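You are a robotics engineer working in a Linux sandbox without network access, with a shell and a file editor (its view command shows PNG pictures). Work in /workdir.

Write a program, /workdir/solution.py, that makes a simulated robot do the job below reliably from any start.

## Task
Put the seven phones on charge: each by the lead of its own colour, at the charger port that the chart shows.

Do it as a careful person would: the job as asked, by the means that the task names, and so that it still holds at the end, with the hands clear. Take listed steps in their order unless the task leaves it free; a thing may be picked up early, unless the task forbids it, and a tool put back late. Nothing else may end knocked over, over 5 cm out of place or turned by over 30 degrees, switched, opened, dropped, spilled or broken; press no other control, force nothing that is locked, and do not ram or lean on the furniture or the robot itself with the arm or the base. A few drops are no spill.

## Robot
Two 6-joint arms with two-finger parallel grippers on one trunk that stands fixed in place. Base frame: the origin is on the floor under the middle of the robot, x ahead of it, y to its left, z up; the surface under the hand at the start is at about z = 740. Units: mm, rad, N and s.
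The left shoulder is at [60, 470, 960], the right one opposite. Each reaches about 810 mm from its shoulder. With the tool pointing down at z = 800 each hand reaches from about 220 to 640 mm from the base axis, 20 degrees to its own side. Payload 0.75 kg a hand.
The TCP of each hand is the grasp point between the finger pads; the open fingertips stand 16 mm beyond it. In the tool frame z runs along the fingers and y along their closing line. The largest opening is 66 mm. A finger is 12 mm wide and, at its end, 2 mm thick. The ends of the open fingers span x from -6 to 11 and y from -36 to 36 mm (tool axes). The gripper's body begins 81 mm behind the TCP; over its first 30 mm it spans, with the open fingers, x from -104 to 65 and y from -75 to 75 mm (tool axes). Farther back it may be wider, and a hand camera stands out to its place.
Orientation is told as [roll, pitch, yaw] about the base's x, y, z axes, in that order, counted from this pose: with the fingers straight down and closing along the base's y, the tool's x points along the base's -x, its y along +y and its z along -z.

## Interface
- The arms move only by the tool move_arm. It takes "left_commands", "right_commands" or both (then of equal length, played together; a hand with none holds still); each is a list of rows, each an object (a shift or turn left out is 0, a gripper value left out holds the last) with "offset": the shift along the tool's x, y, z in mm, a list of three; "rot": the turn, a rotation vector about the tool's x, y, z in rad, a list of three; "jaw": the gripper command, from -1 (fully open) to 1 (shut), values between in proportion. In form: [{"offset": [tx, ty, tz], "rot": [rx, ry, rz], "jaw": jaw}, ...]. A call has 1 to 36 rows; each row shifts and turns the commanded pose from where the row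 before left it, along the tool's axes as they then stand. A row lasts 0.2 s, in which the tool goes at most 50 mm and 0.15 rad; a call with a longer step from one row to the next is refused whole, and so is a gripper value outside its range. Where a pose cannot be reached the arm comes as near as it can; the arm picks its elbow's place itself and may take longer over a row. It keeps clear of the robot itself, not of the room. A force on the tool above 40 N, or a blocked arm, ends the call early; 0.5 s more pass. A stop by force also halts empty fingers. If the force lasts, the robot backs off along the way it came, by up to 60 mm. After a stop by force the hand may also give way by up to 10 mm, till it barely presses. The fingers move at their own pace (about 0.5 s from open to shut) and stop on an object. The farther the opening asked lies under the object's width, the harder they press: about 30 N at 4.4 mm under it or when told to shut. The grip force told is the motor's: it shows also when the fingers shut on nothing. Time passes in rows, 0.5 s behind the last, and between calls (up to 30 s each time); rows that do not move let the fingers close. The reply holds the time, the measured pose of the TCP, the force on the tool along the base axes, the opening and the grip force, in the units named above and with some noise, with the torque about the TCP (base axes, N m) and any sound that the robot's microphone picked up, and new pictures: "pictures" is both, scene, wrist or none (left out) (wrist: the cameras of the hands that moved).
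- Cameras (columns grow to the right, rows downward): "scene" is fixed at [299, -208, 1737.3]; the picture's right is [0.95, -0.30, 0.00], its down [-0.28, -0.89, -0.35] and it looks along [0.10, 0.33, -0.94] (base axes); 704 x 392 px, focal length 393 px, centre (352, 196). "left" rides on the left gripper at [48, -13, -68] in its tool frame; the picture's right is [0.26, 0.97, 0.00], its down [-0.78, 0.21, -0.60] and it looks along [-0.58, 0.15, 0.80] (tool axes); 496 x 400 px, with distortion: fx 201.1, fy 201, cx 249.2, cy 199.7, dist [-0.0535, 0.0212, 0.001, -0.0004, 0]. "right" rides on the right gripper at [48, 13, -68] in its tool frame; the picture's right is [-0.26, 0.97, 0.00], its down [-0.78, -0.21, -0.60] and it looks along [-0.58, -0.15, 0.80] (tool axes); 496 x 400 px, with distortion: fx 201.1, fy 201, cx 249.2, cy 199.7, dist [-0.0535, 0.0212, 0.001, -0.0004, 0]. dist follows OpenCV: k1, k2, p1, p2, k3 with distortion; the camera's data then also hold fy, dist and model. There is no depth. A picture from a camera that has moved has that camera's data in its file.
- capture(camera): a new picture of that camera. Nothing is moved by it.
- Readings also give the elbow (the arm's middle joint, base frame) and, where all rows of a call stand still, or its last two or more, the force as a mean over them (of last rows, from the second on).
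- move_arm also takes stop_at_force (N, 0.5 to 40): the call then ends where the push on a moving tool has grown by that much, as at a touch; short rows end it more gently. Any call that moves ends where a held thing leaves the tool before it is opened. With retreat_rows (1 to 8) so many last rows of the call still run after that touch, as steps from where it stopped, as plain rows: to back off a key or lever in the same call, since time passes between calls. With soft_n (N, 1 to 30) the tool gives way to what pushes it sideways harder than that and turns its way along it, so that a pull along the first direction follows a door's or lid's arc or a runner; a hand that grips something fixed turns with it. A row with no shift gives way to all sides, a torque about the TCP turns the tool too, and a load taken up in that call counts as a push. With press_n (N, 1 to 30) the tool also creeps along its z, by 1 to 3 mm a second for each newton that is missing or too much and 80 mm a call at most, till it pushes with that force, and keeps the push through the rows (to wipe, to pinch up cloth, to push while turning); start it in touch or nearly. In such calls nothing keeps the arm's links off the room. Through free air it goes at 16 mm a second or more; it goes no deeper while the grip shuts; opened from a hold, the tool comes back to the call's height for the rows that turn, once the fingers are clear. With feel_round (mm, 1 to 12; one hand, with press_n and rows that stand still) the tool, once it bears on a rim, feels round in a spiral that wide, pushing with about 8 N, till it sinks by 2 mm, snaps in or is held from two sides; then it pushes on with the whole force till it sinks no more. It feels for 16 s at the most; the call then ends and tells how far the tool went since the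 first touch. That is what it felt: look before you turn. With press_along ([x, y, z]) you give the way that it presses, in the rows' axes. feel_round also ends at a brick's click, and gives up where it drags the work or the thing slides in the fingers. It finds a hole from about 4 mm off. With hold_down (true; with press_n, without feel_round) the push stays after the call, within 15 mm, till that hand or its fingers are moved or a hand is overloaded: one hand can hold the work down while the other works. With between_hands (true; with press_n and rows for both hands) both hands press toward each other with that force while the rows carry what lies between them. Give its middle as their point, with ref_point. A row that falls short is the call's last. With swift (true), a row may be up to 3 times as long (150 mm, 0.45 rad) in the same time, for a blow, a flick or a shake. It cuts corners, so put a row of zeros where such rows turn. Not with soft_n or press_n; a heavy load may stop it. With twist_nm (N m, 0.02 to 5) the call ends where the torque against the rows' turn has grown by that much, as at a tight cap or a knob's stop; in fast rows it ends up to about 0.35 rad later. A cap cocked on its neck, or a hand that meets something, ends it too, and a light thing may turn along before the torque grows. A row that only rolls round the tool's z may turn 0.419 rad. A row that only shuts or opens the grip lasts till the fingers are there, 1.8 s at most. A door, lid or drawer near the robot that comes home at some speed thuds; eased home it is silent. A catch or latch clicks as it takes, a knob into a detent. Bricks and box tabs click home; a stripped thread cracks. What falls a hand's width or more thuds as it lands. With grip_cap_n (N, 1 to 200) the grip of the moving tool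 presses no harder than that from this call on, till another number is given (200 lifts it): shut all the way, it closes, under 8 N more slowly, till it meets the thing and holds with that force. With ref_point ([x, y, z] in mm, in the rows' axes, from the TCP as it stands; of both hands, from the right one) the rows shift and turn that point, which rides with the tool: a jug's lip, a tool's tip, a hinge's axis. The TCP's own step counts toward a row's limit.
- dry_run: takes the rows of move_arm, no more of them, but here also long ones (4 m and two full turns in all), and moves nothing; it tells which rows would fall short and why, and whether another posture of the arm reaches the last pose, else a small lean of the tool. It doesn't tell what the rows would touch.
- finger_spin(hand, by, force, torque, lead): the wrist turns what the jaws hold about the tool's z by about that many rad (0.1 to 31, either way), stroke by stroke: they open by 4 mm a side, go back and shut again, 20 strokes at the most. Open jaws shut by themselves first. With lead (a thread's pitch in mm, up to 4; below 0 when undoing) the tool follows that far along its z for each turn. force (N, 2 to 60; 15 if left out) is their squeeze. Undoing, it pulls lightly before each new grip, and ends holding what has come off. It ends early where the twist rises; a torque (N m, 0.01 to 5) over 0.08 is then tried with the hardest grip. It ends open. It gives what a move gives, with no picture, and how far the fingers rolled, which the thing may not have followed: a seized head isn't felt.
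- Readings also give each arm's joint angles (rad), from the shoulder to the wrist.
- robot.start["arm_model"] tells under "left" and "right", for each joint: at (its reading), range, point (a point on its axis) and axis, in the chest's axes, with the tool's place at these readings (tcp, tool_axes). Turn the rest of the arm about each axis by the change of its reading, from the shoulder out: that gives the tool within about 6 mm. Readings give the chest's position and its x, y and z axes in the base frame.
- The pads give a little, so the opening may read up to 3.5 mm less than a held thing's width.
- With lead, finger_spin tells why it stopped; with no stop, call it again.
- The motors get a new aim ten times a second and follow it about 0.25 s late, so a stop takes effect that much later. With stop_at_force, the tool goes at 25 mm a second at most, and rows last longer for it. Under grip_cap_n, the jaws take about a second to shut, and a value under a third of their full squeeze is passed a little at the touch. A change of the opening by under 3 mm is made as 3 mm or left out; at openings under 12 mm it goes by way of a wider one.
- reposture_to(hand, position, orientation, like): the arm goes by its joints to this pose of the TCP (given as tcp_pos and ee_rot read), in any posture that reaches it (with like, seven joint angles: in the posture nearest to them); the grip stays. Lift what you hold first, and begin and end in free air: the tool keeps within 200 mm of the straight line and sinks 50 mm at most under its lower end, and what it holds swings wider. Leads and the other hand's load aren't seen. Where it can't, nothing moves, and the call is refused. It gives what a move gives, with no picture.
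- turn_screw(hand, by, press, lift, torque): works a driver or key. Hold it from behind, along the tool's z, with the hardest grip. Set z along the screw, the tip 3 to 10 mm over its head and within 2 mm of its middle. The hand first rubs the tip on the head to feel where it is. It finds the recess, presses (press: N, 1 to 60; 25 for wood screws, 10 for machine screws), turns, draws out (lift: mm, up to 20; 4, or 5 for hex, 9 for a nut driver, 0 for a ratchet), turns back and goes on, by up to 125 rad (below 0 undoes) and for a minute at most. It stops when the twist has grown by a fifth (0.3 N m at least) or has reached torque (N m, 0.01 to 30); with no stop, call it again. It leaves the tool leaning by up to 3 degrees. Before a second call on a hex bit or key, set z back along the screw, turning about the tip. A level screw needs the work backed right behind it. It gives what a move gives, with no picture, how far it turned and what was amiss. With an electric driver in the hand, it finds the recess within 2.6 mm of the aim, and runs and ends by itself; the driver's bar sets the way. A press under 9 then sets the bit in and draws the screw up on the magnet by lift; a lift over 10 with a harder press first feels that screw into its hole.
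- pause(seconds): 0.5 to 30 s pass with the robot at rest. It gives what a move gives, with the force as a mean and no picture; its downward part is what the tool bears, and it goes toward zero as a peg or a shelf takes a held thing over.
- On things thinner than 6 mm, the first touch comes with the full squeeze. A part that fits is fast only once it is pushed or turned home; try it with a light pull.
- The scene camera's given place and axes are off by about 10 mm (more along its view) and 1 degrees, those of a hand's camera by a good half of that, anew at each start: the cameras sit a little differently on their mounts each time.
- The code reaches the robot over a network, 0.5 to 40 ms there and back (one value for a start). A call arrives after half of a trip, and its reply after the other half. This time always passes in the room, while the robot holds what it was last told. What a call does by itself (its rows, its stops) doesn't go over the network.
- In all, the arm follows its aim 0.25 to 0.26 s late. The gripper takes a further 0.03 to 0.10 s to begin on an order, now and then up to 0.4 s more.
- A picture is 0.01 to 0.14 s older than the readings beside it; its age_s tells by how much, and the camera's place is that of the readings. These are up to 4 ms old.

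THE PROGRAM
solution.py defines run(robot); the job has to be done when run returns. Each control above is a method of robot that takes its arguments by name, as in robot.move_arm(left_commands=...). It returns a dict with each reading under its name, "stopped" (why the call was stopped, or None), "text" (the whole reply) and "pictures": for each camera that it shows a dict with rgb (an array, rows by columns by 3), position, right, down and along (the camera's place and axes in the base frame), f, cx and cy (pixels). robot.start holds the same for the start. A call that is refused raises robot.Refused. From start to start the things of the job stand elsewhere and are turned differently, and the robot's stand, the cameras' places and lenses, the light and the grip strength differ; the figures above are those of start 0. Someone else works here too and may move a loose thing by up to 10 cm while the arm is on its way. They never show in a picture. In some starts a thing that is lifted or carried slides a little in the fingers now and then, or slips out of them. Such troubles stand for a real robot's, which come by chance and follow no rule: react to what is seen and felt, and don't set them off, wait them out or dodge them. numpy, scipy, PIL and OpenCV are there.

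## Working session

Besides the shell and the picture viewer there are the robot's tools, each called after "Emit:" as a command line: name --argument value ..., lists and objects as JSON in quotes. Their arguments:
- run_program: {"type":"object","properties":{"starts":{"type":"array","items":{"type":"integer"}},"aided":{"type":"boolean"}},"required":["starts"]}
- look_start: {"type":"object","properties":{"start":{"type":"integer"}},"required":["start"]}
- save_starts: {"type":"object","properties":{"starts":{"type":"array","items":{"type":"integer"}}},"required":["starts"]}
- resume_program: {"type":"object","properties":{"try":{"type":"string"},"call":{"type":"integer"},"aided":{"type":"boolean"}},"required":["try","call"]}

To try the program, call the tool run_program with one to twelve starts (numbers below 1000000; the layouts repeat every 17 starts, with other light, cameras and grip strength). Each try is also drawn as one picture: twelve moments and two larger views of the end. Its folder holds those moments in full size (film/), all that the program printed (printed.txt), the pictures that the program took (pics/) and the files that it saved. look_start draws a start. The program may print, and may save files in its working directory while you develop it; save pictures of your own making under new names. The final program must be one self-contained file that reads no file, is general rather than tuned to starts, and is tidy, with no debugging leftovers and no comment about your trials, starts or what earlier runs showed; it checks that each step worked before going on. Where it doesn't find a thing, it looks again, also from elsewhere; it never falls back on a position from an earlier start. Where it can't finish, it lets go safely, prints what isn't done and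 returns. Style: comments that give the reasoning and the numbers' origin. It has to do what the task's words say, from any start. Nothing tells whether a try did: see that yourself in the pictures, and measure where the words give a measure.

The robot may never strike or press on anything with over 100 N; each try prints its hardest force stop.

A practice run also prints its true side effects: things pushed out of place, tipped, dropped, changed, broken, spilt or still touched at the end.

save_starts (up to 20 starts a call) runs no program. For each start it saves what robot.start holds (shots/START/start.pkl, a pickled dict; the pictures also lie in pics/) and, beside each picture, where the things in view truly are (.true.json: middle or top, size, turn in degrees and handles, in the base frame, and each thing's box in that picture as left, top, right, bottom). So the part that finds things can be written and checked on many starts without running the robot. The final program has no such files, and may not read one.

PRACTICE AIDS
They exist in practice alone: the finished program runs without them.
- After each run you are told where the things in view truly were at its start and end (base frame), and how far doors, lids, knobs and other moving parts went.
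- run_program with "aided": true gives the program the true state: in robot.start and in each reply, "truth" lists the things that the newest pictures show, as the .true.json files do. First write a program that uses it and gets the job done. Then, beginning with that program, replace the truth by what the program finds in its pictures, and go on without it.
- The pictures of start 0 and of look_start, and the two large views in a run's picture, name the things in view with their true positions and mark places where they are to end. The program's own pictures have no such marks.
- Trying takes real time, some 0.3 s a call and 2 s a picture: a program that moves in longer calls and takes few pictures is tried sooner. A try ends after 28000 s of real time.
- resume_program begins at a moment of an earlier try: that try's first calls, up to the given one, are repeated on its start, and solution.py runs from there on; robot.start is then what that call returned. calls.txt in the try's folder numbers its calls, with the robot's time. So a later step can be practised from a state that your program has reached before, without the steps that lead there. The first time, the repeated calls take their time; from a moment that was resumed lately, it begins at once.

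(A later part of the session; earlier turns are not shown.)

View /workdir/v/a.png

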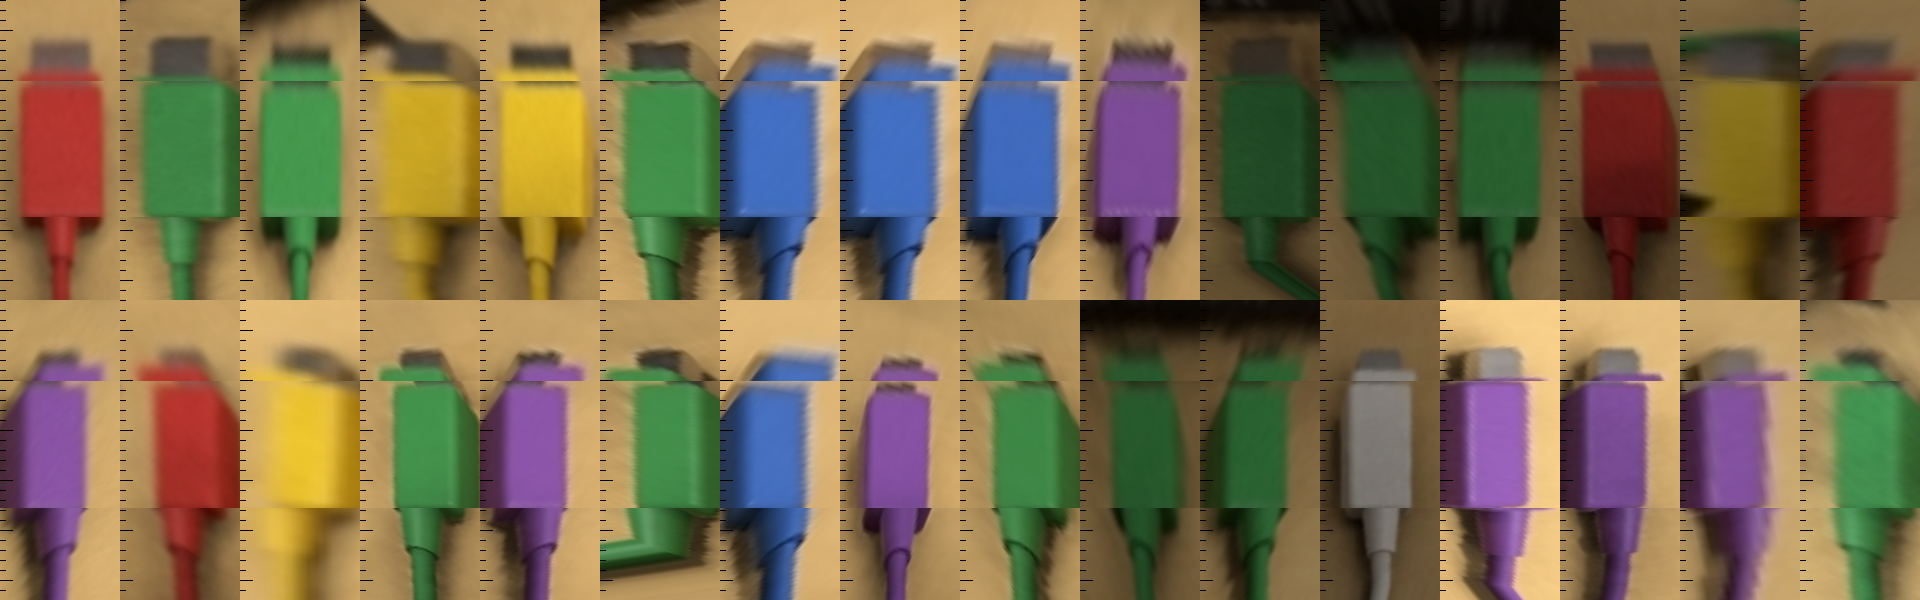

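```bash
cd /workdir; ls; ls src dev runs; wc -l src/*.py dev/*.py
```

```text
dev
pics
runs
shots
solution.py
src
start0
v
dev:
base0.py
cam0.py
core.py
devbase.py
digits.txt
e1.py
e2.py
finger.py
finger2.py
finger3.py
fr1.py
fr2.py
glyph.py
glyphs.pkl
hull.py
kin.py
lib.py
mk.sh
mont.py
obs.pkl
ortho.py
ortho2.py
pl.pkl
sfm.pkl
sfm.py
st.pkl
stfit.py
t1.py
t2.py
t3.py
t4.py
t5.py
t6.py
t7.py

runs:
002_start3
003_start3
004_start3
005_start3
006_start3
007_start10
007_start14
007_start2
007_start7
007_start8
008_start8
009_start8
010_start8
011_start8

src:
a_geom.py
b_station.py
c_hand.py
c_plugs.py
d_arm.py
  207 src/a_geom.py
  164 src/b_station.py
   52 src/c_hand.py
  139 src/c_plugs.py
  199 src/d_arm.py
   30 dev/base0.py
   17 dev/cam0.py
   83 dev/core.py
   41 dev/devbase.py
   25 dev/e1.py
   11 dev/e2.py
   24 dev/finger.py
   61 dev/finger2.py
   61 dev/finger3.py
   18 dev/fr1.py
   11 dev/fr2.py
   30 dev/glyph.py
   39 dev/hull.py
   29 dev/kin.py
   27 dev/lib.py
   13 dev/mont.py
   21 dev/ortho.py
   28 dev/ortho2.py
   62 dev/sfm.py
   88 dev/stfit.py
   29 dev/t1.py
   11 dev/t2.py
   27 dev/t3.py
   12 dev/t4.py
   15 dev/t5.py
   23 dev/t6.py
   44 dev/t7.py
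 1641 total
```

```bash
cd /workdir; cat src/a_geom.py src/b_station.py
```

```text
from collections import namedtuple
from itertools import combinations

import cv2
import numpy as np
from scipy.spatial.transform import Rotation

X, Y, Z = np.eye(3)
DEG = np.pi / 180


# ---------------------------------------------------------------- geometry

def turn(vector):
    return Rotation.from_rotvec(vector).as_matrix()


def turn_vector(matrix):
    return Rotation.from_matrix(matrix).as_rotvec()


def unit(v):
    return v / np.maximum(np.linalg.norm(v, axis=-1, keepdims=True), 1e-9)


class Pose:
    """A frame in its parent: calling it maps points, @ chains frames."""

    def __init__(self, R=np.eye(3), p=(0, 0, 0)):
        self.R, self.p = np.array(R, float), np.array(p, float)

    def __matmul__(self, other):
        return Pose(self.R @ other.R, self(other.p))

    def __call__(self, points):
        return np.asarray(points, float) @ self.R.T + self.p

    def inv(self):
        return Pose(self.R.T, -self.R.T @ self.p)

    def moved(self, step):
        """Shifted by step[:3] and turned in place by step[3:], in the parent's axes."""
        return Pose(turn(step[3:6]) @ self.R, self.p + step[:3])

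    def shifted(self, shift):
        return Pose(self.R, self.p + shift)

    def minus(self, other):
        return np.r_[self.p - other.p, turn_vector(self.R @ other.R.T)]

    @property
    def heading(self):
        """Where the frame's y axis says that it faces, as an angle from the parent's x."""
        return np.arctan2(-self.R[0, 1], self.R[1, 1])


def slopes(function, size):
    """Jacobian of function(step) at step = 0."""
    zero = function(np.zeros(size))
    return np.stack([(function(1e-5 * e) - zero) / 1e-5 for e in np.eye(size)], -1)


def spread(*sigmas):
    """Information matrix of independent errors with these standard deviations."""
    return np.diag(1 / np.hstack(sigmas) ** 2.0)


# ---------------------------------------------------------------- pictures

class Picture:
    def __init__(self, data):
        self.rgb = data["rgb"].astype(np.float32)
        # The strongest channel tells any colour from black, whatever its hue.
        self.value = self.rgb.max(2)
        self.focal = np.array([data["f"], data.get("fy", data["f"])])
        self.centre = np.array([data["cx"], data["cy"]])
        self.dist = np.array(data.get("dist", np.zeros(5)), float)
        axes = np.array([data["right"], data["down"], data["along"]], float).T
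        self.told = Pose(Rotation.from_matrix(axes).as_matrix(), data["position"])

    def pixels(self, points):
        """Camera-frame points to pixels; what is behind or far aside lands outside."""
        xy = np.clip(points[..., :2] / np.maximum(points[..., 2:], 1.0), -2.2, 2.2)
        x, y = xy[..., 0], xy[..., 1]
        k1, k2, p1, p2, k3 = self.dist
        r2 = x * x + y * y
        radial = 1 + r2 * (k1 + r2 * (k2 + r2 * k3))
        bent = np.stack([x * radial + 2 * p1 * x * y + p2 * (r2 + 2 * x * x),
                         y * radial + p1 * (r2 + 2 * y * y) + 2 * p2 * x * y], -1)
        return np.where((points[..., 2:] > 1.0) & (r2[..., None] < 4), bent * self.focal + self.centre, -1e3)

    def cover(self, solids):
        """Mask of the pixels that these convex solids (camera-frame corners) cover."""
        mask = np.zeros(self.value.shape, np.uint8)
        for corners in solids:
            hull = cv2.convexHull((corners[:, :2] / np.maximum(corners[:, 2:], 1)).astype(np.float32))[:, 0]
            rim = np.concatenate([np.linspace(a, b, 12) for a, b in zip(hull, np.roll(hull, -1, 0))])
            rim /= np.maximum(1, np.linalg.norm(rim, axis=1, keepdims=True) / 1.9)
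            uv = self.pixels(10 * np.c_[rim, np.ones(len(rim))])
            cv2.fillPoly(mask, [np.round(8 * uv).astype(np.int32)], 1, shift=3)
        return mask

    def inside(self, uv, margin=3):
        return ((uv > margin) & (uv < np.array(self.value.shape[::-1]) - 1 - margin)).all(-1)


def sample(image, uv, border=cv2.BORDER_REPLICATE):
    """The image at any array of pixel places."""
    flat = uv.reshape(-1, 2)
    grid = np.resize(flat, (len(flat) // 1024 + 1, 1024, 2)).astype(np.float32)
    values = cv2.remap(image, grid, None, cv2.INTER_LINEAR, borderMode=border)
    return values.reshape((-1,) + image.shape[2:])[:len(flat)].reshape(uv.shape[:-1] + image.shape[2:])


def find_edges(image, uv, normal, reach):
    """Nearest strong edge along each normal: its offset (px) and contrast.

    In a grey image only a rise counts; in a colour image any change does.
    """
    steps = np.arange(-reach - 1.5, reach + 1.6, 0.5)
    line = uv[:, None] + steps[:, None] * normal[:, None]
    across = (normal[:, ::-1] * [1, -1])[:, None]
    profile = sum(sample(image, line + s * across) for s in (-1, 0, 1)) / 3
    rise = profile[:, 4:] + profile[:, 3:-1] - profile[:, 1:-3] - profile[:, :-4]
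    if image.ndim == 3:
        rise = np.linalg.norm(rise, axis=2)
    at = steps[2:-2]
    peak = (rise[:, 1:-1] >= rise[:, :-2]) & (rise[:, 1:-1] > rise[:, 2:])
    best = np.argmax(peak * rise[:, 1:-1] / (1 + (at[1:-1] / reach) ** 2), 1) + 1
    n = np.arange(len(uv))
    a, b, c = rise[n, best - 1], rise[n, best], rise[n, best + 1]
    offset = at[best] + 0.25 * (a - c) / np.minimum(a - 2 * b + c, -1e-6)
    found = peak[n, best - 1] & (b > 0)
    return np.where(found, offset, 0), np.where(found, b / 2, 0)


class Edges:
    """Points on a thing's edges, each with the edge's direction and its brighter side."""

    def __init__(self):
        self.rows = np.zeros((0, 14))

    def line(self, a, b, bright, count, face=(0, 0, 0), room=50.0, tag=0):
        """face: the surface's normal; room: mm to the next edge, which blurs into this one."""
        a, b = np.array(a, float), np.array(b, float)
        rows = [np.r_[a + (b - a) * t, unit(b - a), unit(np.array(bright, float)), face, room, tag]
                for t in (np.arange(count) + 0.5) / count]
        self.rows = np.vstack([self.rows, rows])

    @property
    def points(self):
        return self.rows[:, :3]

    @property
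    def tags(self):
        return self.rows[:, 13]

    def project(self, picture, camera):
        """Pixels, normals toward the bright side, and which edges face the camera large enough."""
        view = camera.inv()
        uv = picture.pixels(view(self.points))
        along = unit(picture.pixels(view(self.points + 0.1 * self.rows[:, 3:6])) - uv)
        normal = along[:, ::-1] * [1, -1]
        scale = 10 * ((picture.pixels(view(self.points + 0.1 * self.rows[:, 6:9])) - uv) * normal).sum(1)
        face = self.rows[:, 9:12]
        facing = ((unit(camera.p - self.points) * face).sum(1) > 0.2) | ~face.any(1)
        shown = picture.inside(uv) & facing & (abs(scale) * self.rows[:, 12] > 2)
        return uv, normal * np.sign(scale)[:, None], shown


# information: what the pictures say of the pose; seated: tags of the edges that sit right;
# share: their part of all edges that should show.
Fit = namedtuple("Fit", "pose information seated share")


def fit_edges(views, guess, prior, reaches, start=None, eye=lambda pose: pose, faint=4.0, bloom=0.2):
    """Finds the pose that puts a thing's edges onto those in the pictures.

    views: (picture, image, edges, usable); usable(camera, edges, uv) says what is not hidden.
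    eye(pose) is the camera in the thing's frame; prior is the information in the guess.
    """
    pose = start or guess
    for reach in reaches:
        information, pull, seated, count = np.zeros((6, 6)), np.zeros(6), [], 0
        for picture, image, edges, usable in views:
            uv, normal, shown = edges.project(picture, eye(pose))
            if usable:
                shown &= usable(eye(pose), edges, uv)
            if shown.sum() < 3:
                continue
            points, normal = edges.points[shown], normal[shown]
            offset, contrast = find_edges(image, uv[shown], normal, reach)
            J = slopes(lambda step: (picture.pixels(eye(pose.moved(step)).inv()(points)) * normal).sum(1), 6)
            # Neighbouring points share their errors, so each counts as good to half a pixel only.
            weight = (contrast > faint) * np.minimum(1, contrast / (4 * faint)) / (1 + (offset / (0.3 * reach)) ** 2)
            weight /= max(0.5, 0.25 * reach) ** 2
            # Blur makes bright parts look fatter: each kind of edge may be off as a whole.
            kinds = edges.tags[shown][:, None] == np.unique(edges.tags)
            A = np.c_[J, offset, kinds]
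            N = A.T @ (A * weight[:, None])
            N = N[:7, :7] - N[:7, 7:] @ np.linalg.solve(N[7:, 7:] + spread([bloom] * kinds.shape[1]), N[7:, :7])
            information += N[:6, :6]
            pull += N[:6, 6]
            count += shown.sum()
            seated += list(edges.tags[shown][(contrast > 2 * faint) & (abs(offset) < 0.6)])
        pose = pose.moved(np.linalg.solve(information + prior, pull - prior @ pose.minus(guess)))
    return Fit(pose, information, np.array(seated), len(seated) / max(count, 1))


# ---------------------------------------------------------------- the charging station
# Its frame is the program's world: the origin is on the table under the middle port, x runs
# into the ports and y along them to the left. The sizes (mm) are the station's own, measured
# by triangulation from hand-camera pictures; where it stands is found anew each time.

TABLE_Z = 740.0  # in the base frame, as the robot's description gives it
PORT_PITCH, PORT_Z = 46.0, 20.16
CHARGER_TOP, CHARGER_DEPTH, CHARGER_HALF = 42.2, 42.0, 168.0
PHONE_PITCH, PHONE_X, SOCKET_Z, PHONE_TOP = 84.0, 49.6, 55.83, 61.3
RACK_X, RACK_HALF = 48.0, 305.0

# Outlines of the numerals on the charger's top (mm to the right, mm behind its face).
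# The chart is set in the same type.
DIGITS = {
    1: "-1.5,26.1 -7.2,22.3 -6.9,19.1 -1.9,22 -1.6,7.4 -7,7.3 -6.8,4.1 7.4,4.1 7.3,7.2 2.8,7.3 2.3,8.3 "
       "2.5,25.8",
    2: "-3.8,25.7 -6.7,23.3 -7.8,19.8 -3.8,19.5 -2.2,22.1 0,22.5 2.2,21.3 2.1,18.2 -7.2,9.2 -8.1,4.4 6.8,4.3 "
       "6.8,7.8 -3.6,7.9 5.6,15.8 6.9,20 5.7,24 1.6,26.2",
    3: "-1.3,26.4 -5.9,24.5 -8.1,20.3 -4.1,19.8 -1.6,22.6 2,21.9 2.2,17.9 -2.7,16.7 -2.6,13.9 2.7,12.8 "
       "2.7,8.3 -1.6,7.3 -4.3,10.5 -8.1,10.2 -7.2,7.1 -4.5,4.8 0.5,4 5.4,5.5 7.3,9.6 6.4,13.3 3.5,15.4 "
       "6.6,18.4 6.5,22.6 3.9,25.4",
    4: "0.6,26.1 -8.5,11.9 -8.4,8.7 1.2,8.6 1.3,4.2 5.2,4.2 5.4,8.4 8.1,8.7 8.1,11.6 5.3,12 5.5,26 / "
       "1.2,21.3 1.3,11.8 -5.2,11.7",
    5: "-6.6,26.1 -7.3,13.8 -3.7,13.7 -1.3,15.2 1.2,15.1 3.1,13.2 3.1,9.8 1.2,7.6 -2.2,7.7 -4.2,10.1 "
       "-8.1,9.7 -6.4,6.1 -2.3,4.1 3.6,4.7 7.2,8.6 7.1,15 3.2,18.8 -3,18.2 -2.8,22 -2,22.6 6.1,22.7 6.3,25.5 "
       "5.3,26.1",
    6: "1.1,26.3 -3,25.5 -5.8,23.1 -7.5,19.1 -7.7,12.1 -5.9,7 -2.5,4.4 2.1,4.3 5.8,6.5 7.2,10.5 6.6,15 "
       "4,17.7 0.3,18.3 -3.6,16.6 -3,20.2 -1.3,22.4 1.1,22.4 3.2,20.5 6.7,21.2 4.9,24.8 / -0.8,14.9 1.9,14.3 "
       "3,11.8 2.5,8.6 0.2,7.3 -2.1,8 -3.3,10.3 -3.1,13.5",
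    7: "7,26.2 -6.5,26.3 -7.8,25.5 -7.7,22.4 2.7,22.3 -3.1,12.1 -4.7,4.3 -0.4,4.3 1.3,12.5 7.2,22.9",
}
DIGITS = {n: [np.array([p.split(",") for p in loop.split()], float) for loop in text.split("/")]
          for n, text in DIGITS.items()}
DIGIT_MIDDLE = 15.2


def port_place(number):
    return np.array([0, PORT_PITCH * (4 - number), PORT_Z])


def socket_place(slot):
    """Socket of the phone in this slot of the rack, counted from 0 at the left."""
    return np.array([PHONE_X, PHONE_PITCH * (3 - slot), SOCKET_Z])


def station_edges():
    edges = Edges()

    def frame(middle, width, height, inward, corner, counts, room, tag):
        for s in (1, -1):
            w, h = (width / 2 - corner) * Y, (height / 2 - corner) * Z
            top, side = middle + s * height / 2 * Z, middle + s * width / 2 * Y
            edges.line(top - w, top + w, -inward * s * Z, counts[0], -X, room, tag)
            edges.line(side - h, side + h, -inward * s * Y, counts[1], -X, room, tag + 0.5)

    for number, loops in DIGITS.items():
        port = port_place(number)
        foot = port[1] * Y
        frame(port, 28.22, 16.32, 1, 2.0, (8, 5), 5.7, 0)  # light bezel
        frame(port, 13.34, 5.73, -1, 1.0, (4, 2), 3.3, 1)  # dark mouth
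        edges.line(foot - 23 * Y, foot + 23 * Y, -Z, 4, -X, 7, 2)
        for loop in loops:
            top = foot + np.c_[loop[:, 1], -loop[:, 0], np.full(len(loop), CHARGER_TOP)]
            # The face repeats the numeral at 0.45 of that size.
            face = foot + np.c_[0 * loop[:, 0], -0.446 * loop[:, 0], 28.66 + 0.446 * loop[:, 1]]
            for outline, normal, room, tag in ((top, Z, 4.0, 3), (face, -X, 2.0, 4)):
                for a, b in zip(outline, np.roll(outline, -1, 0)):
                    length = np.linalg.norm(b - a)
                    if length > 1.5:
                        edges.line(a, b, np.cross(normal, b - a), max(1, int(length / 3)), normal, room,
                                   tag + 0.5 * (abs(b - a)[1] < 0.7 * length))
        socket = socket_place(number - 1)
        frame(socket, 9.12, 3.1, -1, 0.8, (4, 2), 2.2, 5)
        top = np.array([0, socket[1], PHONE_TOP])
        edges.line(top + [52.95, -22, 0], top + [52.95, 22, 0], -X, 10, Z, 4, 6)  # screen in its case
        for s, x in ((1, 74.37), (-1, 104.15)):  # white label on the screen
            edges.line(top + [62, 31.75 * s, 0], top + [125, 31.75 * s, 0], s * Y, 8, Z, 4, 7)
            edges.line(top + [76, 21.39 * s, 0], top + [102, 21.39 * s, 0], -s * Y, 6, Z, 4, 8)
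            edges.line(top + [x, -19, 0], top + [x, 19, 0], s * X, 8, Z, 4, 9)
    return edges


STATION = station_edges()


def behind_charger(eye, points):
    """Which points the charger hides from the eye."""
    x, z = points[:, 0], points[:, 2]
    over = [z + (eye[2] - z) * (x - rim) / np.maximum(x - eye[0], 1) for rim in (2, CHARGER_DEPTH - 2)]
    return (x > CHARGER_DEPTH + 3) & (np.minimum(*over) < CHARGER_TOP) & (abs(points[:, 1]) < CHARGER_HALF)


def on_station(eye, ground):
    """Which points on the table lie under or, from the eye, behind the charger or the rack."""
    covered = False
    for front, half, top in ((0, CHARGER_HALF, CHARGER_TOP), (RACK_X, RACK_HALF, PHONE_TOP)):
        for z in (ground[..., 2], top / 2, top):
            at = ground + (eye - ground) * ((z - ground[..., 2]) / (eye[2] - ground[..., 2]))[..., None]
            covered = covered | ((at[..., 0] > front) & (abs(at[..., 1]) < half))
    return covered


def numeral_scores(flat, size, squeezes):
    """How well each numeral matches at each place of a flattened view, with `size` px to its mm."""
    half = int(15 * size)
    padded = cv2.copyMakeBorder(flat, half, half, half, half, cv2.BORDER_REPLICATE)
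    scores = {}
    for number, loops in DIGITS.items():
        maps = []
        for squeeze in squeezes:
            stamp = np.zeros((8 * half + 4, 8 * half + 4), np.float32)
            cv2.fillPoly(stamp, [np.round((loop - [0, DIGIT_MIDDLE]) @ squeeze * [1, -1] * 4 * size + 4 * half + 1.5)
                                 .astype(np.int32) for loop in loops], 1)
            stamp = cv2.GaussianBlur(cv2.resize(stamp, None, fx=0.25, fy=0.25, interpolation=cv2.INTER_AREA),
                                     (0, 0), 0.8 * size)
            maps.append(cv2.matchTemplate(padded, stamp, cv2.TM_CCOEFF_NORMED))
        scores[number] = np.max(maps, 0)
    return scores


def search_station(picture, camera, hidden):
    """Possible poses of the camera in the station's frame, given its rough pose in the base's.

    Ports and phones repeat, so only the numerals tell which part of the station is in view.
    They are sought in a top view, which the arm's error of some degrees stretches and shears.
    """
    x, y = np.meshgrid(np.arange(700, 320, -1.0), np.arange(450, -300, -1.0), indexing="ij")
    uv = picture.pixels(camera.inv()(np.stack([x, y, np.full_like(x, TABLE_Z + CHARGER_TOP)], -1)))
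    top = sample(picture.value, uv)
    clear = picture.inside(uv) & (sample(hidden, uv) == 0) & (cv2.blur(top ** 2, (15, 15)) - cv2.blur(top, (15, 15)) ** 2 > 100)
    squeezes = [np.array([[1, 0], [shear, tall]]) * size
                for size in (0.88, 1, 1.14) for tall in (0.88, 1.14) for shear in (-0.15, 0.15)]
    pixels, scores = [], []
    for score in numeral_scores(top, 1.0, squeezes).values():
        best = np.unravel_index(np.argmax(score * clear), score.shape)
        pixels.append(uv[best])
        scores.append(score[best])
    pixels = np.array(pixels)
    middles = np.array([[DIGIT_MIDDLE, port_place(n)[1], CHARGER_TOP] for n in DIGITS])
    prior = spread([300] * 3, [4 * DEG] * 3)

    def through(chosen, guess):
        pose = guess
        for _ in range(8):
            def misses(step):
                return (picture.pixels(pose.moved(step).inv()(middles[chosen])) - pixels[chosen]).ravel()
            J = slopes(misses, 6)
            pose = pose.moved(-np.linalg.solve(J.T @ J + prior, J.T @ misses(np.zeros(6)) + prior @ pose.minus(guess)))
        return pose

    groups = {}
    for pair in combinations(np.argsort(scores)[-5:], 2):
        ray = camera.R @ np.r_[(pixels[pair[0]] - picture.centre) / picture.focal, 1]
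        guess = Pose(camera.R, middles[pair[0]] + ray * (camera.p[2] - TABLE_Z - CHARGER_TOP) / min(ray[2], -0.1))
        pose = through(list(pair), guess)
        if np.linalg.norm(pose.minus(guess)[3:]) < 15 * DEG:
            agree = np.linalg.norm(picture.pixels(pose.inv()(middles)) - pixels, axis=1) < 6
            groups[tuple(np.flatnonzero(agree))] = guess
    poses = [through(list(group), groups[group]) for group in sorted(groups, key=len)[-2:] if len(group) > 1]
    # A row of points leaves the turn about that row open.
    return [Pose(turn(pitch * Y), middles[3]) @ pose.shifted(-middles[3])
            for pose in poses for pitch in np.arange(-6, 7, 3) * DEG]
```

```bash
cd /workdir; cat src/c_hand.py src/c_plugs.py
```

```text
# ---------------------------------------------------------------- the hand as its camera sees it

def nominal_mount(side):
    """The hand camera in the tool frame, as the robot's description gives it."""
    s = 1 if side == "left" else -1
    axes = np.array([[0.256 * s, 0.9667, 0], [-0.7756, 0.2054 * s, -0.597], [-0.5771, 0.1527 * s, 0.8023]])
    return Pose(Rotation.from_matrix(axes.T).as_matrix(), [47.6, -12.8 * s, -67.9])


def finger_edges(side, opening):
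    """The straight stretches of the fingers' outline in the tool frame (measured in pictures)."""
    edges = Edges()
    for s in (1, -1):
        def at(x, y, z):
            return np.array([x, s * (y + opening / 2 - 0.12), z])
        # The camera sits over one finger, whose inner side shows only when it is wide open.
        if (s == 1) == (side == "left") or opening > 60:
            edges.line(at(-0.42, 0, 16), at(-18.73, 5.1, -34), [-1, -s, 0], 25)
            edges.line(at(1.5, 0, 16), at(7, 0, 16), [0, -s, 1], 5)
        edges.line(at(9.29, 2.14, 16), at(15.27, 15.29, -14), [1, 0, 1], 20)
    return edges


# Two convex solids round a finger's blade and knuckle, with y counted from its inner face.
FINGER = [np.array([[-0.4, -0.1, 16], [9.3, -0.1, 16], [9.3, 2, 16], [-24, 7, -50], [19.7, 4.9, -23.8],
                    [17.8, 20, -27.3], [20.7, 28.1, -43.5], [-30.8, 75, -37.5]]),
          np.array([[10, 9, -22.3], [11.8, 24.5, -32.4], [28.1, 7, -48.4], [32.1, 21.4, -55], [-33, 85, -55],
                    [-21.2, 5.8, -55], [4, 28, -24.7], [25.9, 28.8, -43.9], [-20, 8, -90], [-30, 85, -90]])]


def finger_mask(picture, mount, opening):
    view = mount.inv()
    return picture.cover([view((part + opening / 2 * Y) * [1, s, 1]) for part in FINGER for s in (1, -1)])


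def fit_mount(side, shots):
    """Where the camera really sits on the hand, from (picture, opening) pairs; None if unsure."""
    nominal = nominal_mount(side)
    views = [(picture, picture.value, finger_edges(side, opening), None) for picture, opening in shots]
    shifts = np.mgrid[-16:17:2, -16:17:2, -18:19:3].reshape(3, -1).T
    score = -1e-4 * (shifts ** 2).sum(1)
    for picture, image, edges, _ in views:
        _, normal, _ = edges.project(picture, nominal)
        uv = picture.pixels(nominal.inv()(edges.points - shifts[:, None]))
        tone = cv2.GaussianBlur(np.log(image + 20), (0, 0), 2)
        score = score + (sample(tone, uv + 4 * normal) - sample(tone, uv - 4 * normal)).mean(1)
    fits = [fit_edges(views, nominal.shifted(shifts[i]), spread([8] * 3, [0.6 * DEG] * 3), (8, 6, 4, 3, 2, 2, 1.5))
            for i in np.argsort(-score)[:3]]
    best = max(fits, key=lambda fit: fit.share)
    return best.pose if best.share > 0.7 else None


# ---------------------------------------------------------------- colours and plugs

# The leads' colours in a picture that is balanced so that the table's wood reads WOOD.
WOOD = np.array([200.0, 165.0, 110.0])
COLOURS = {"red": (200, 64, 60), "white": (237, 237, 237), "green": (76, 156, 88), "yellow": (226, 192, 62),
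           "blue": (68, 108, 195), "purple": (135, 88, 174), "orange": (228, 116, 58)}


def tint(rgb):
    """Place on the colour wheel, the same in light and shade."""
    r, g, b = np.moveaxis(np.asarray(rgb, np.float32), -1, 0)
    return np.stack([r - g, (r + g - 2 * b) / np.sqrt(3)], -1) / (r + g + b + 10)[..., None]


def wood_in(picture):
    """The table's colour in this picture, or None if little of it shows."""
    r, g, b = picture.rgb.reshape(-1, 3).T
    wood = (r > 1.08 * g) & (r < 1.4 * g) & (g > 1.2 * b) & (g < 2 * b) & (b > 40) & (r < 250)
    return np.median(picture.rgb.reshape(-1, 3)[wood], 0) if wood.mean() > 0.1 else None


def likeness(rgb, colour):
    """From -1 to 1: how surely each pixel of a balanced picture has this colour."""
    here = tint(rgb)
    rivals = [c for name, c in COLOURS.items() if name != colour] + [WOOD, WOOD * [0.6, 0.57, 0.52]]
    margin = (np.min([np.linalg.norm(here - tint(c), axis=-1) for c in rivals], 0)
              - np.linalg.norm(here - tint(COLOURS[colour]), axis=-1))
    # Black things have any tint, and bare metal has that of white.
    lit = (rgb.max(-1) / max(COLOURS[colour]) - (0.45 if colour == "white" else 0.25)) / 0.1
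    return np.clip(np.minimum(margin / 0.05, lit), -1, 1).astype(np.float32)


# A plug's frame: the origin is where the tongue leaves the body, x runs out along the tongue.
# The bodies are boxes with rounded edges; sizes in mm as measured in pictures.
Plug = namedtuple("Plug", "name length width height tongue")
WIDE = Plug("wide", 25.0, 17.0, 9.0, 12.0)
NARROW = Plug("narrow", 25.0, 13.0, 8.0, 7.0)
ROUNDING, SLEEVE = 1.0, 12.0  # edge radius; length of the sleeve round the cord


def corners(low, high):
    return np.array([[x, y, z] for x in (low[0], high[0]) for y in (low[1], high[1]) for z in (low[2], high[2])], float)


def body_corners(plug, grown=0.0):
    half = np.array([0, plug.width / 2, plug.height / 2]) + grown
    return corners(-half - plug.length * X, half)


def plug_outline(plug, eye):
    """The body's outline as seen from `eye` (plug frame), without where the cord crosses it."""
    edges, axes = Edges(), np.eye(3)
    half = np.array([plug.length, plug.width, plug.height]) / 2 - ROUNDING
    for a, b, c in ((0, 1, 2), (1, 2, 0), (2, 0, 1)):
        for s, t in ((1, 1), (1, -1), (-1, 1), (-1, -1)):
            core = s * half[b] * axes[b] + t * half[c] * axes[c] - plug.length / 2 * X
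            view = (eye - core) * (1 - axes[a])
            lean = ROUNDING / np.linalg.norm(view)
            for side in (1, -1):
                out = lean * unit(view) + side * np.sqrt(1 - lean ** 2) * np.cross(axes[a], unit(view))
                if out[b] * s > 0 and out[c] * t > 0:
                    middle, reach = core + ROUNDING * out, (half[a] - 0.3) * axes[a]
                    edges.line(middle - reach, middle + reach, -out, int(2 * half[a]))
    rays = unit(eye - edges.points)
    cord = np.outer(np.linspace(-plug.length - SLEEVE - 10, -plug.length - 1, 12), X)
    apart = np.linalg.norm(np.cross(cord[:, None] - edges.points, rays), axis=2).min(0)
    edges.rows = edges.rows[apart > 4]
    return edges


def fit_plug(picture, camera, colour, plug, guess, prior, reach=4.0):
    """Refines a plug's pose in the frame that `camera` is given in."""
    hidden = cv2.dilate(picture.fingers, np.ones((3, 3)), iterations=2)

    def eye(pose):
        return pose.inv() @ camera

    def usable(_camera, _edges, uv):
        return sample(hidden, uv) == 0

    # The colour's likeness pulls in from afar; the picture's own edges are then more exact.
    like = 50 * cv2.GaussianBlur(likeness(picture.balanced, colour), (0, 0), 1)
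    pose = guess
    for image, reaches in ((like, (reach, reach)), (like, (3, 2)), (picture.balanced, (1.5, 1.5, 1.2))):
        views = [(picture, image, plug_outline(plug, eye(pose).p), usable)]
        fit = fit_edges(views, guess, prior, reaches, pose, eye, faint=6.0, bloom=0.15)
        pose = fit.pose
    return fit


Sighting = namedtuple("Sighting", "score plug pose")


def spot_plugs(picture, camera, colour, low, high):
    """Plugs of this colour that lie on the table between the corners low and high, best first."""
    x, y = np.meshgrid(np.arange(low[0], high[0], 1.0), np.arange(low[1], high[1], 1.0), indexing="ij")
    ground = np.stack([x, y, np.full_like(x, 4.0)], -1)
    uv = picture.pixels(camera.inv()(ground))
    # Flatter than 20 degrees, or from afar, a plug is too few pixels to judge.
    rays = camera.p - ground
    seen = (picture.inside(uv) & (sample(picture.fingers, uv) == 0) & (unit(rays)[..., 2] > 0.33)
            & (np.linalg.norm(rays, axis=-1) < 380) & ~on_station(camera.p, ground))
    like = np.pad(sample(likeness(picture.balanced, colour), uv) * seen, 70)
    # Cords are 4 mm thick and vanish under this opening; bodies do not.
    lumps = cv2.morphologyEx((like > 0).astype(np.uint8), cv2.MORPH_OPEN, cv2.getStructuringElement(2, (9, 9)))
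    sightings = []
    while lumps.any() and len(sightings) < 6:
        i, j = np.unravel_index(np.argmax(cv2.blur(lumps.astype(np.float32), (15, 15)) * lumps), lumps.shape)
        patch = like[i - 60:i + 61, j - 60:j + 61]
        middle = np.array([low[0] + i - 70, low[1] + j - 70, 4.0])
        slant = (camera.p - middle)[:2] / (camera.p - middle)[2]
        best = None
        for plug in (WIDE, NARROW):
            for heading in np.arange(0, 360, 10) * DEG:
                pose = Pose(turn(heading * Z), turn(heading * Z) @ X * plug.length / 2 + (plug.height / 2 - 4) * Z)

                def shape(points):
                    flat = pose(points)
                    flat = flat[:, :2] - flat[:, 2:] * slant
                    hull = cv2.convexHull(np.round(8 * (flat[:, ::-1] + 45)).astype(np.int32))
                    return cv2.fillConvexPoly(np.zeros((91, 91), np.uint8), hull, 1, shift=3) > 0

                body, rim = shape(body_corners(plug, -1.0)), shape(body_corners(plug, 2.0))
                cord = shape(corners([-plug.length - SLEEVE - 5, -1, -1], [-plug.length, 1, 1])) & ~body
                rim &= ~body & ~shape(corners([-plug.length - SLEEVE, -4, -3], [-plug.length, 4, 3]))
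                if colour == "white":
                    rim &= ~shape(corners([0, -6, -2], [plug.tongue, 6, 2]))
                kernel = 0.45 * body / body.sum() - 0.4 * rim / rim.sum() + 0.15 * cord / max(cord.sum(), 1)
                score = cv2.matchTemplate(patch, kernel.astype(np.float32), cv2.TM_CCORR)
                at = np.unravel_index(np.argmax(score), score.shape)
                if best is None or score[at] > best.score:
                    best = Sighting(float(score[at]), plug, pose.shifted(middle + [at[0] - 15, at[1] - 15, 0]))
        sightings.append(best)
        cv2.circle(lumps, (int(j), int(i)), 12, 0, -1)
        centre = best.pose([-best.plug.length / 2, 0, 0]) - middle
        cv2.circle(lumps, (int(j + centre[1]), int(i + centre[0])), 20, 0, -1)
    return sorted(sightings, key=lambda sighting: -sighting.score)
```

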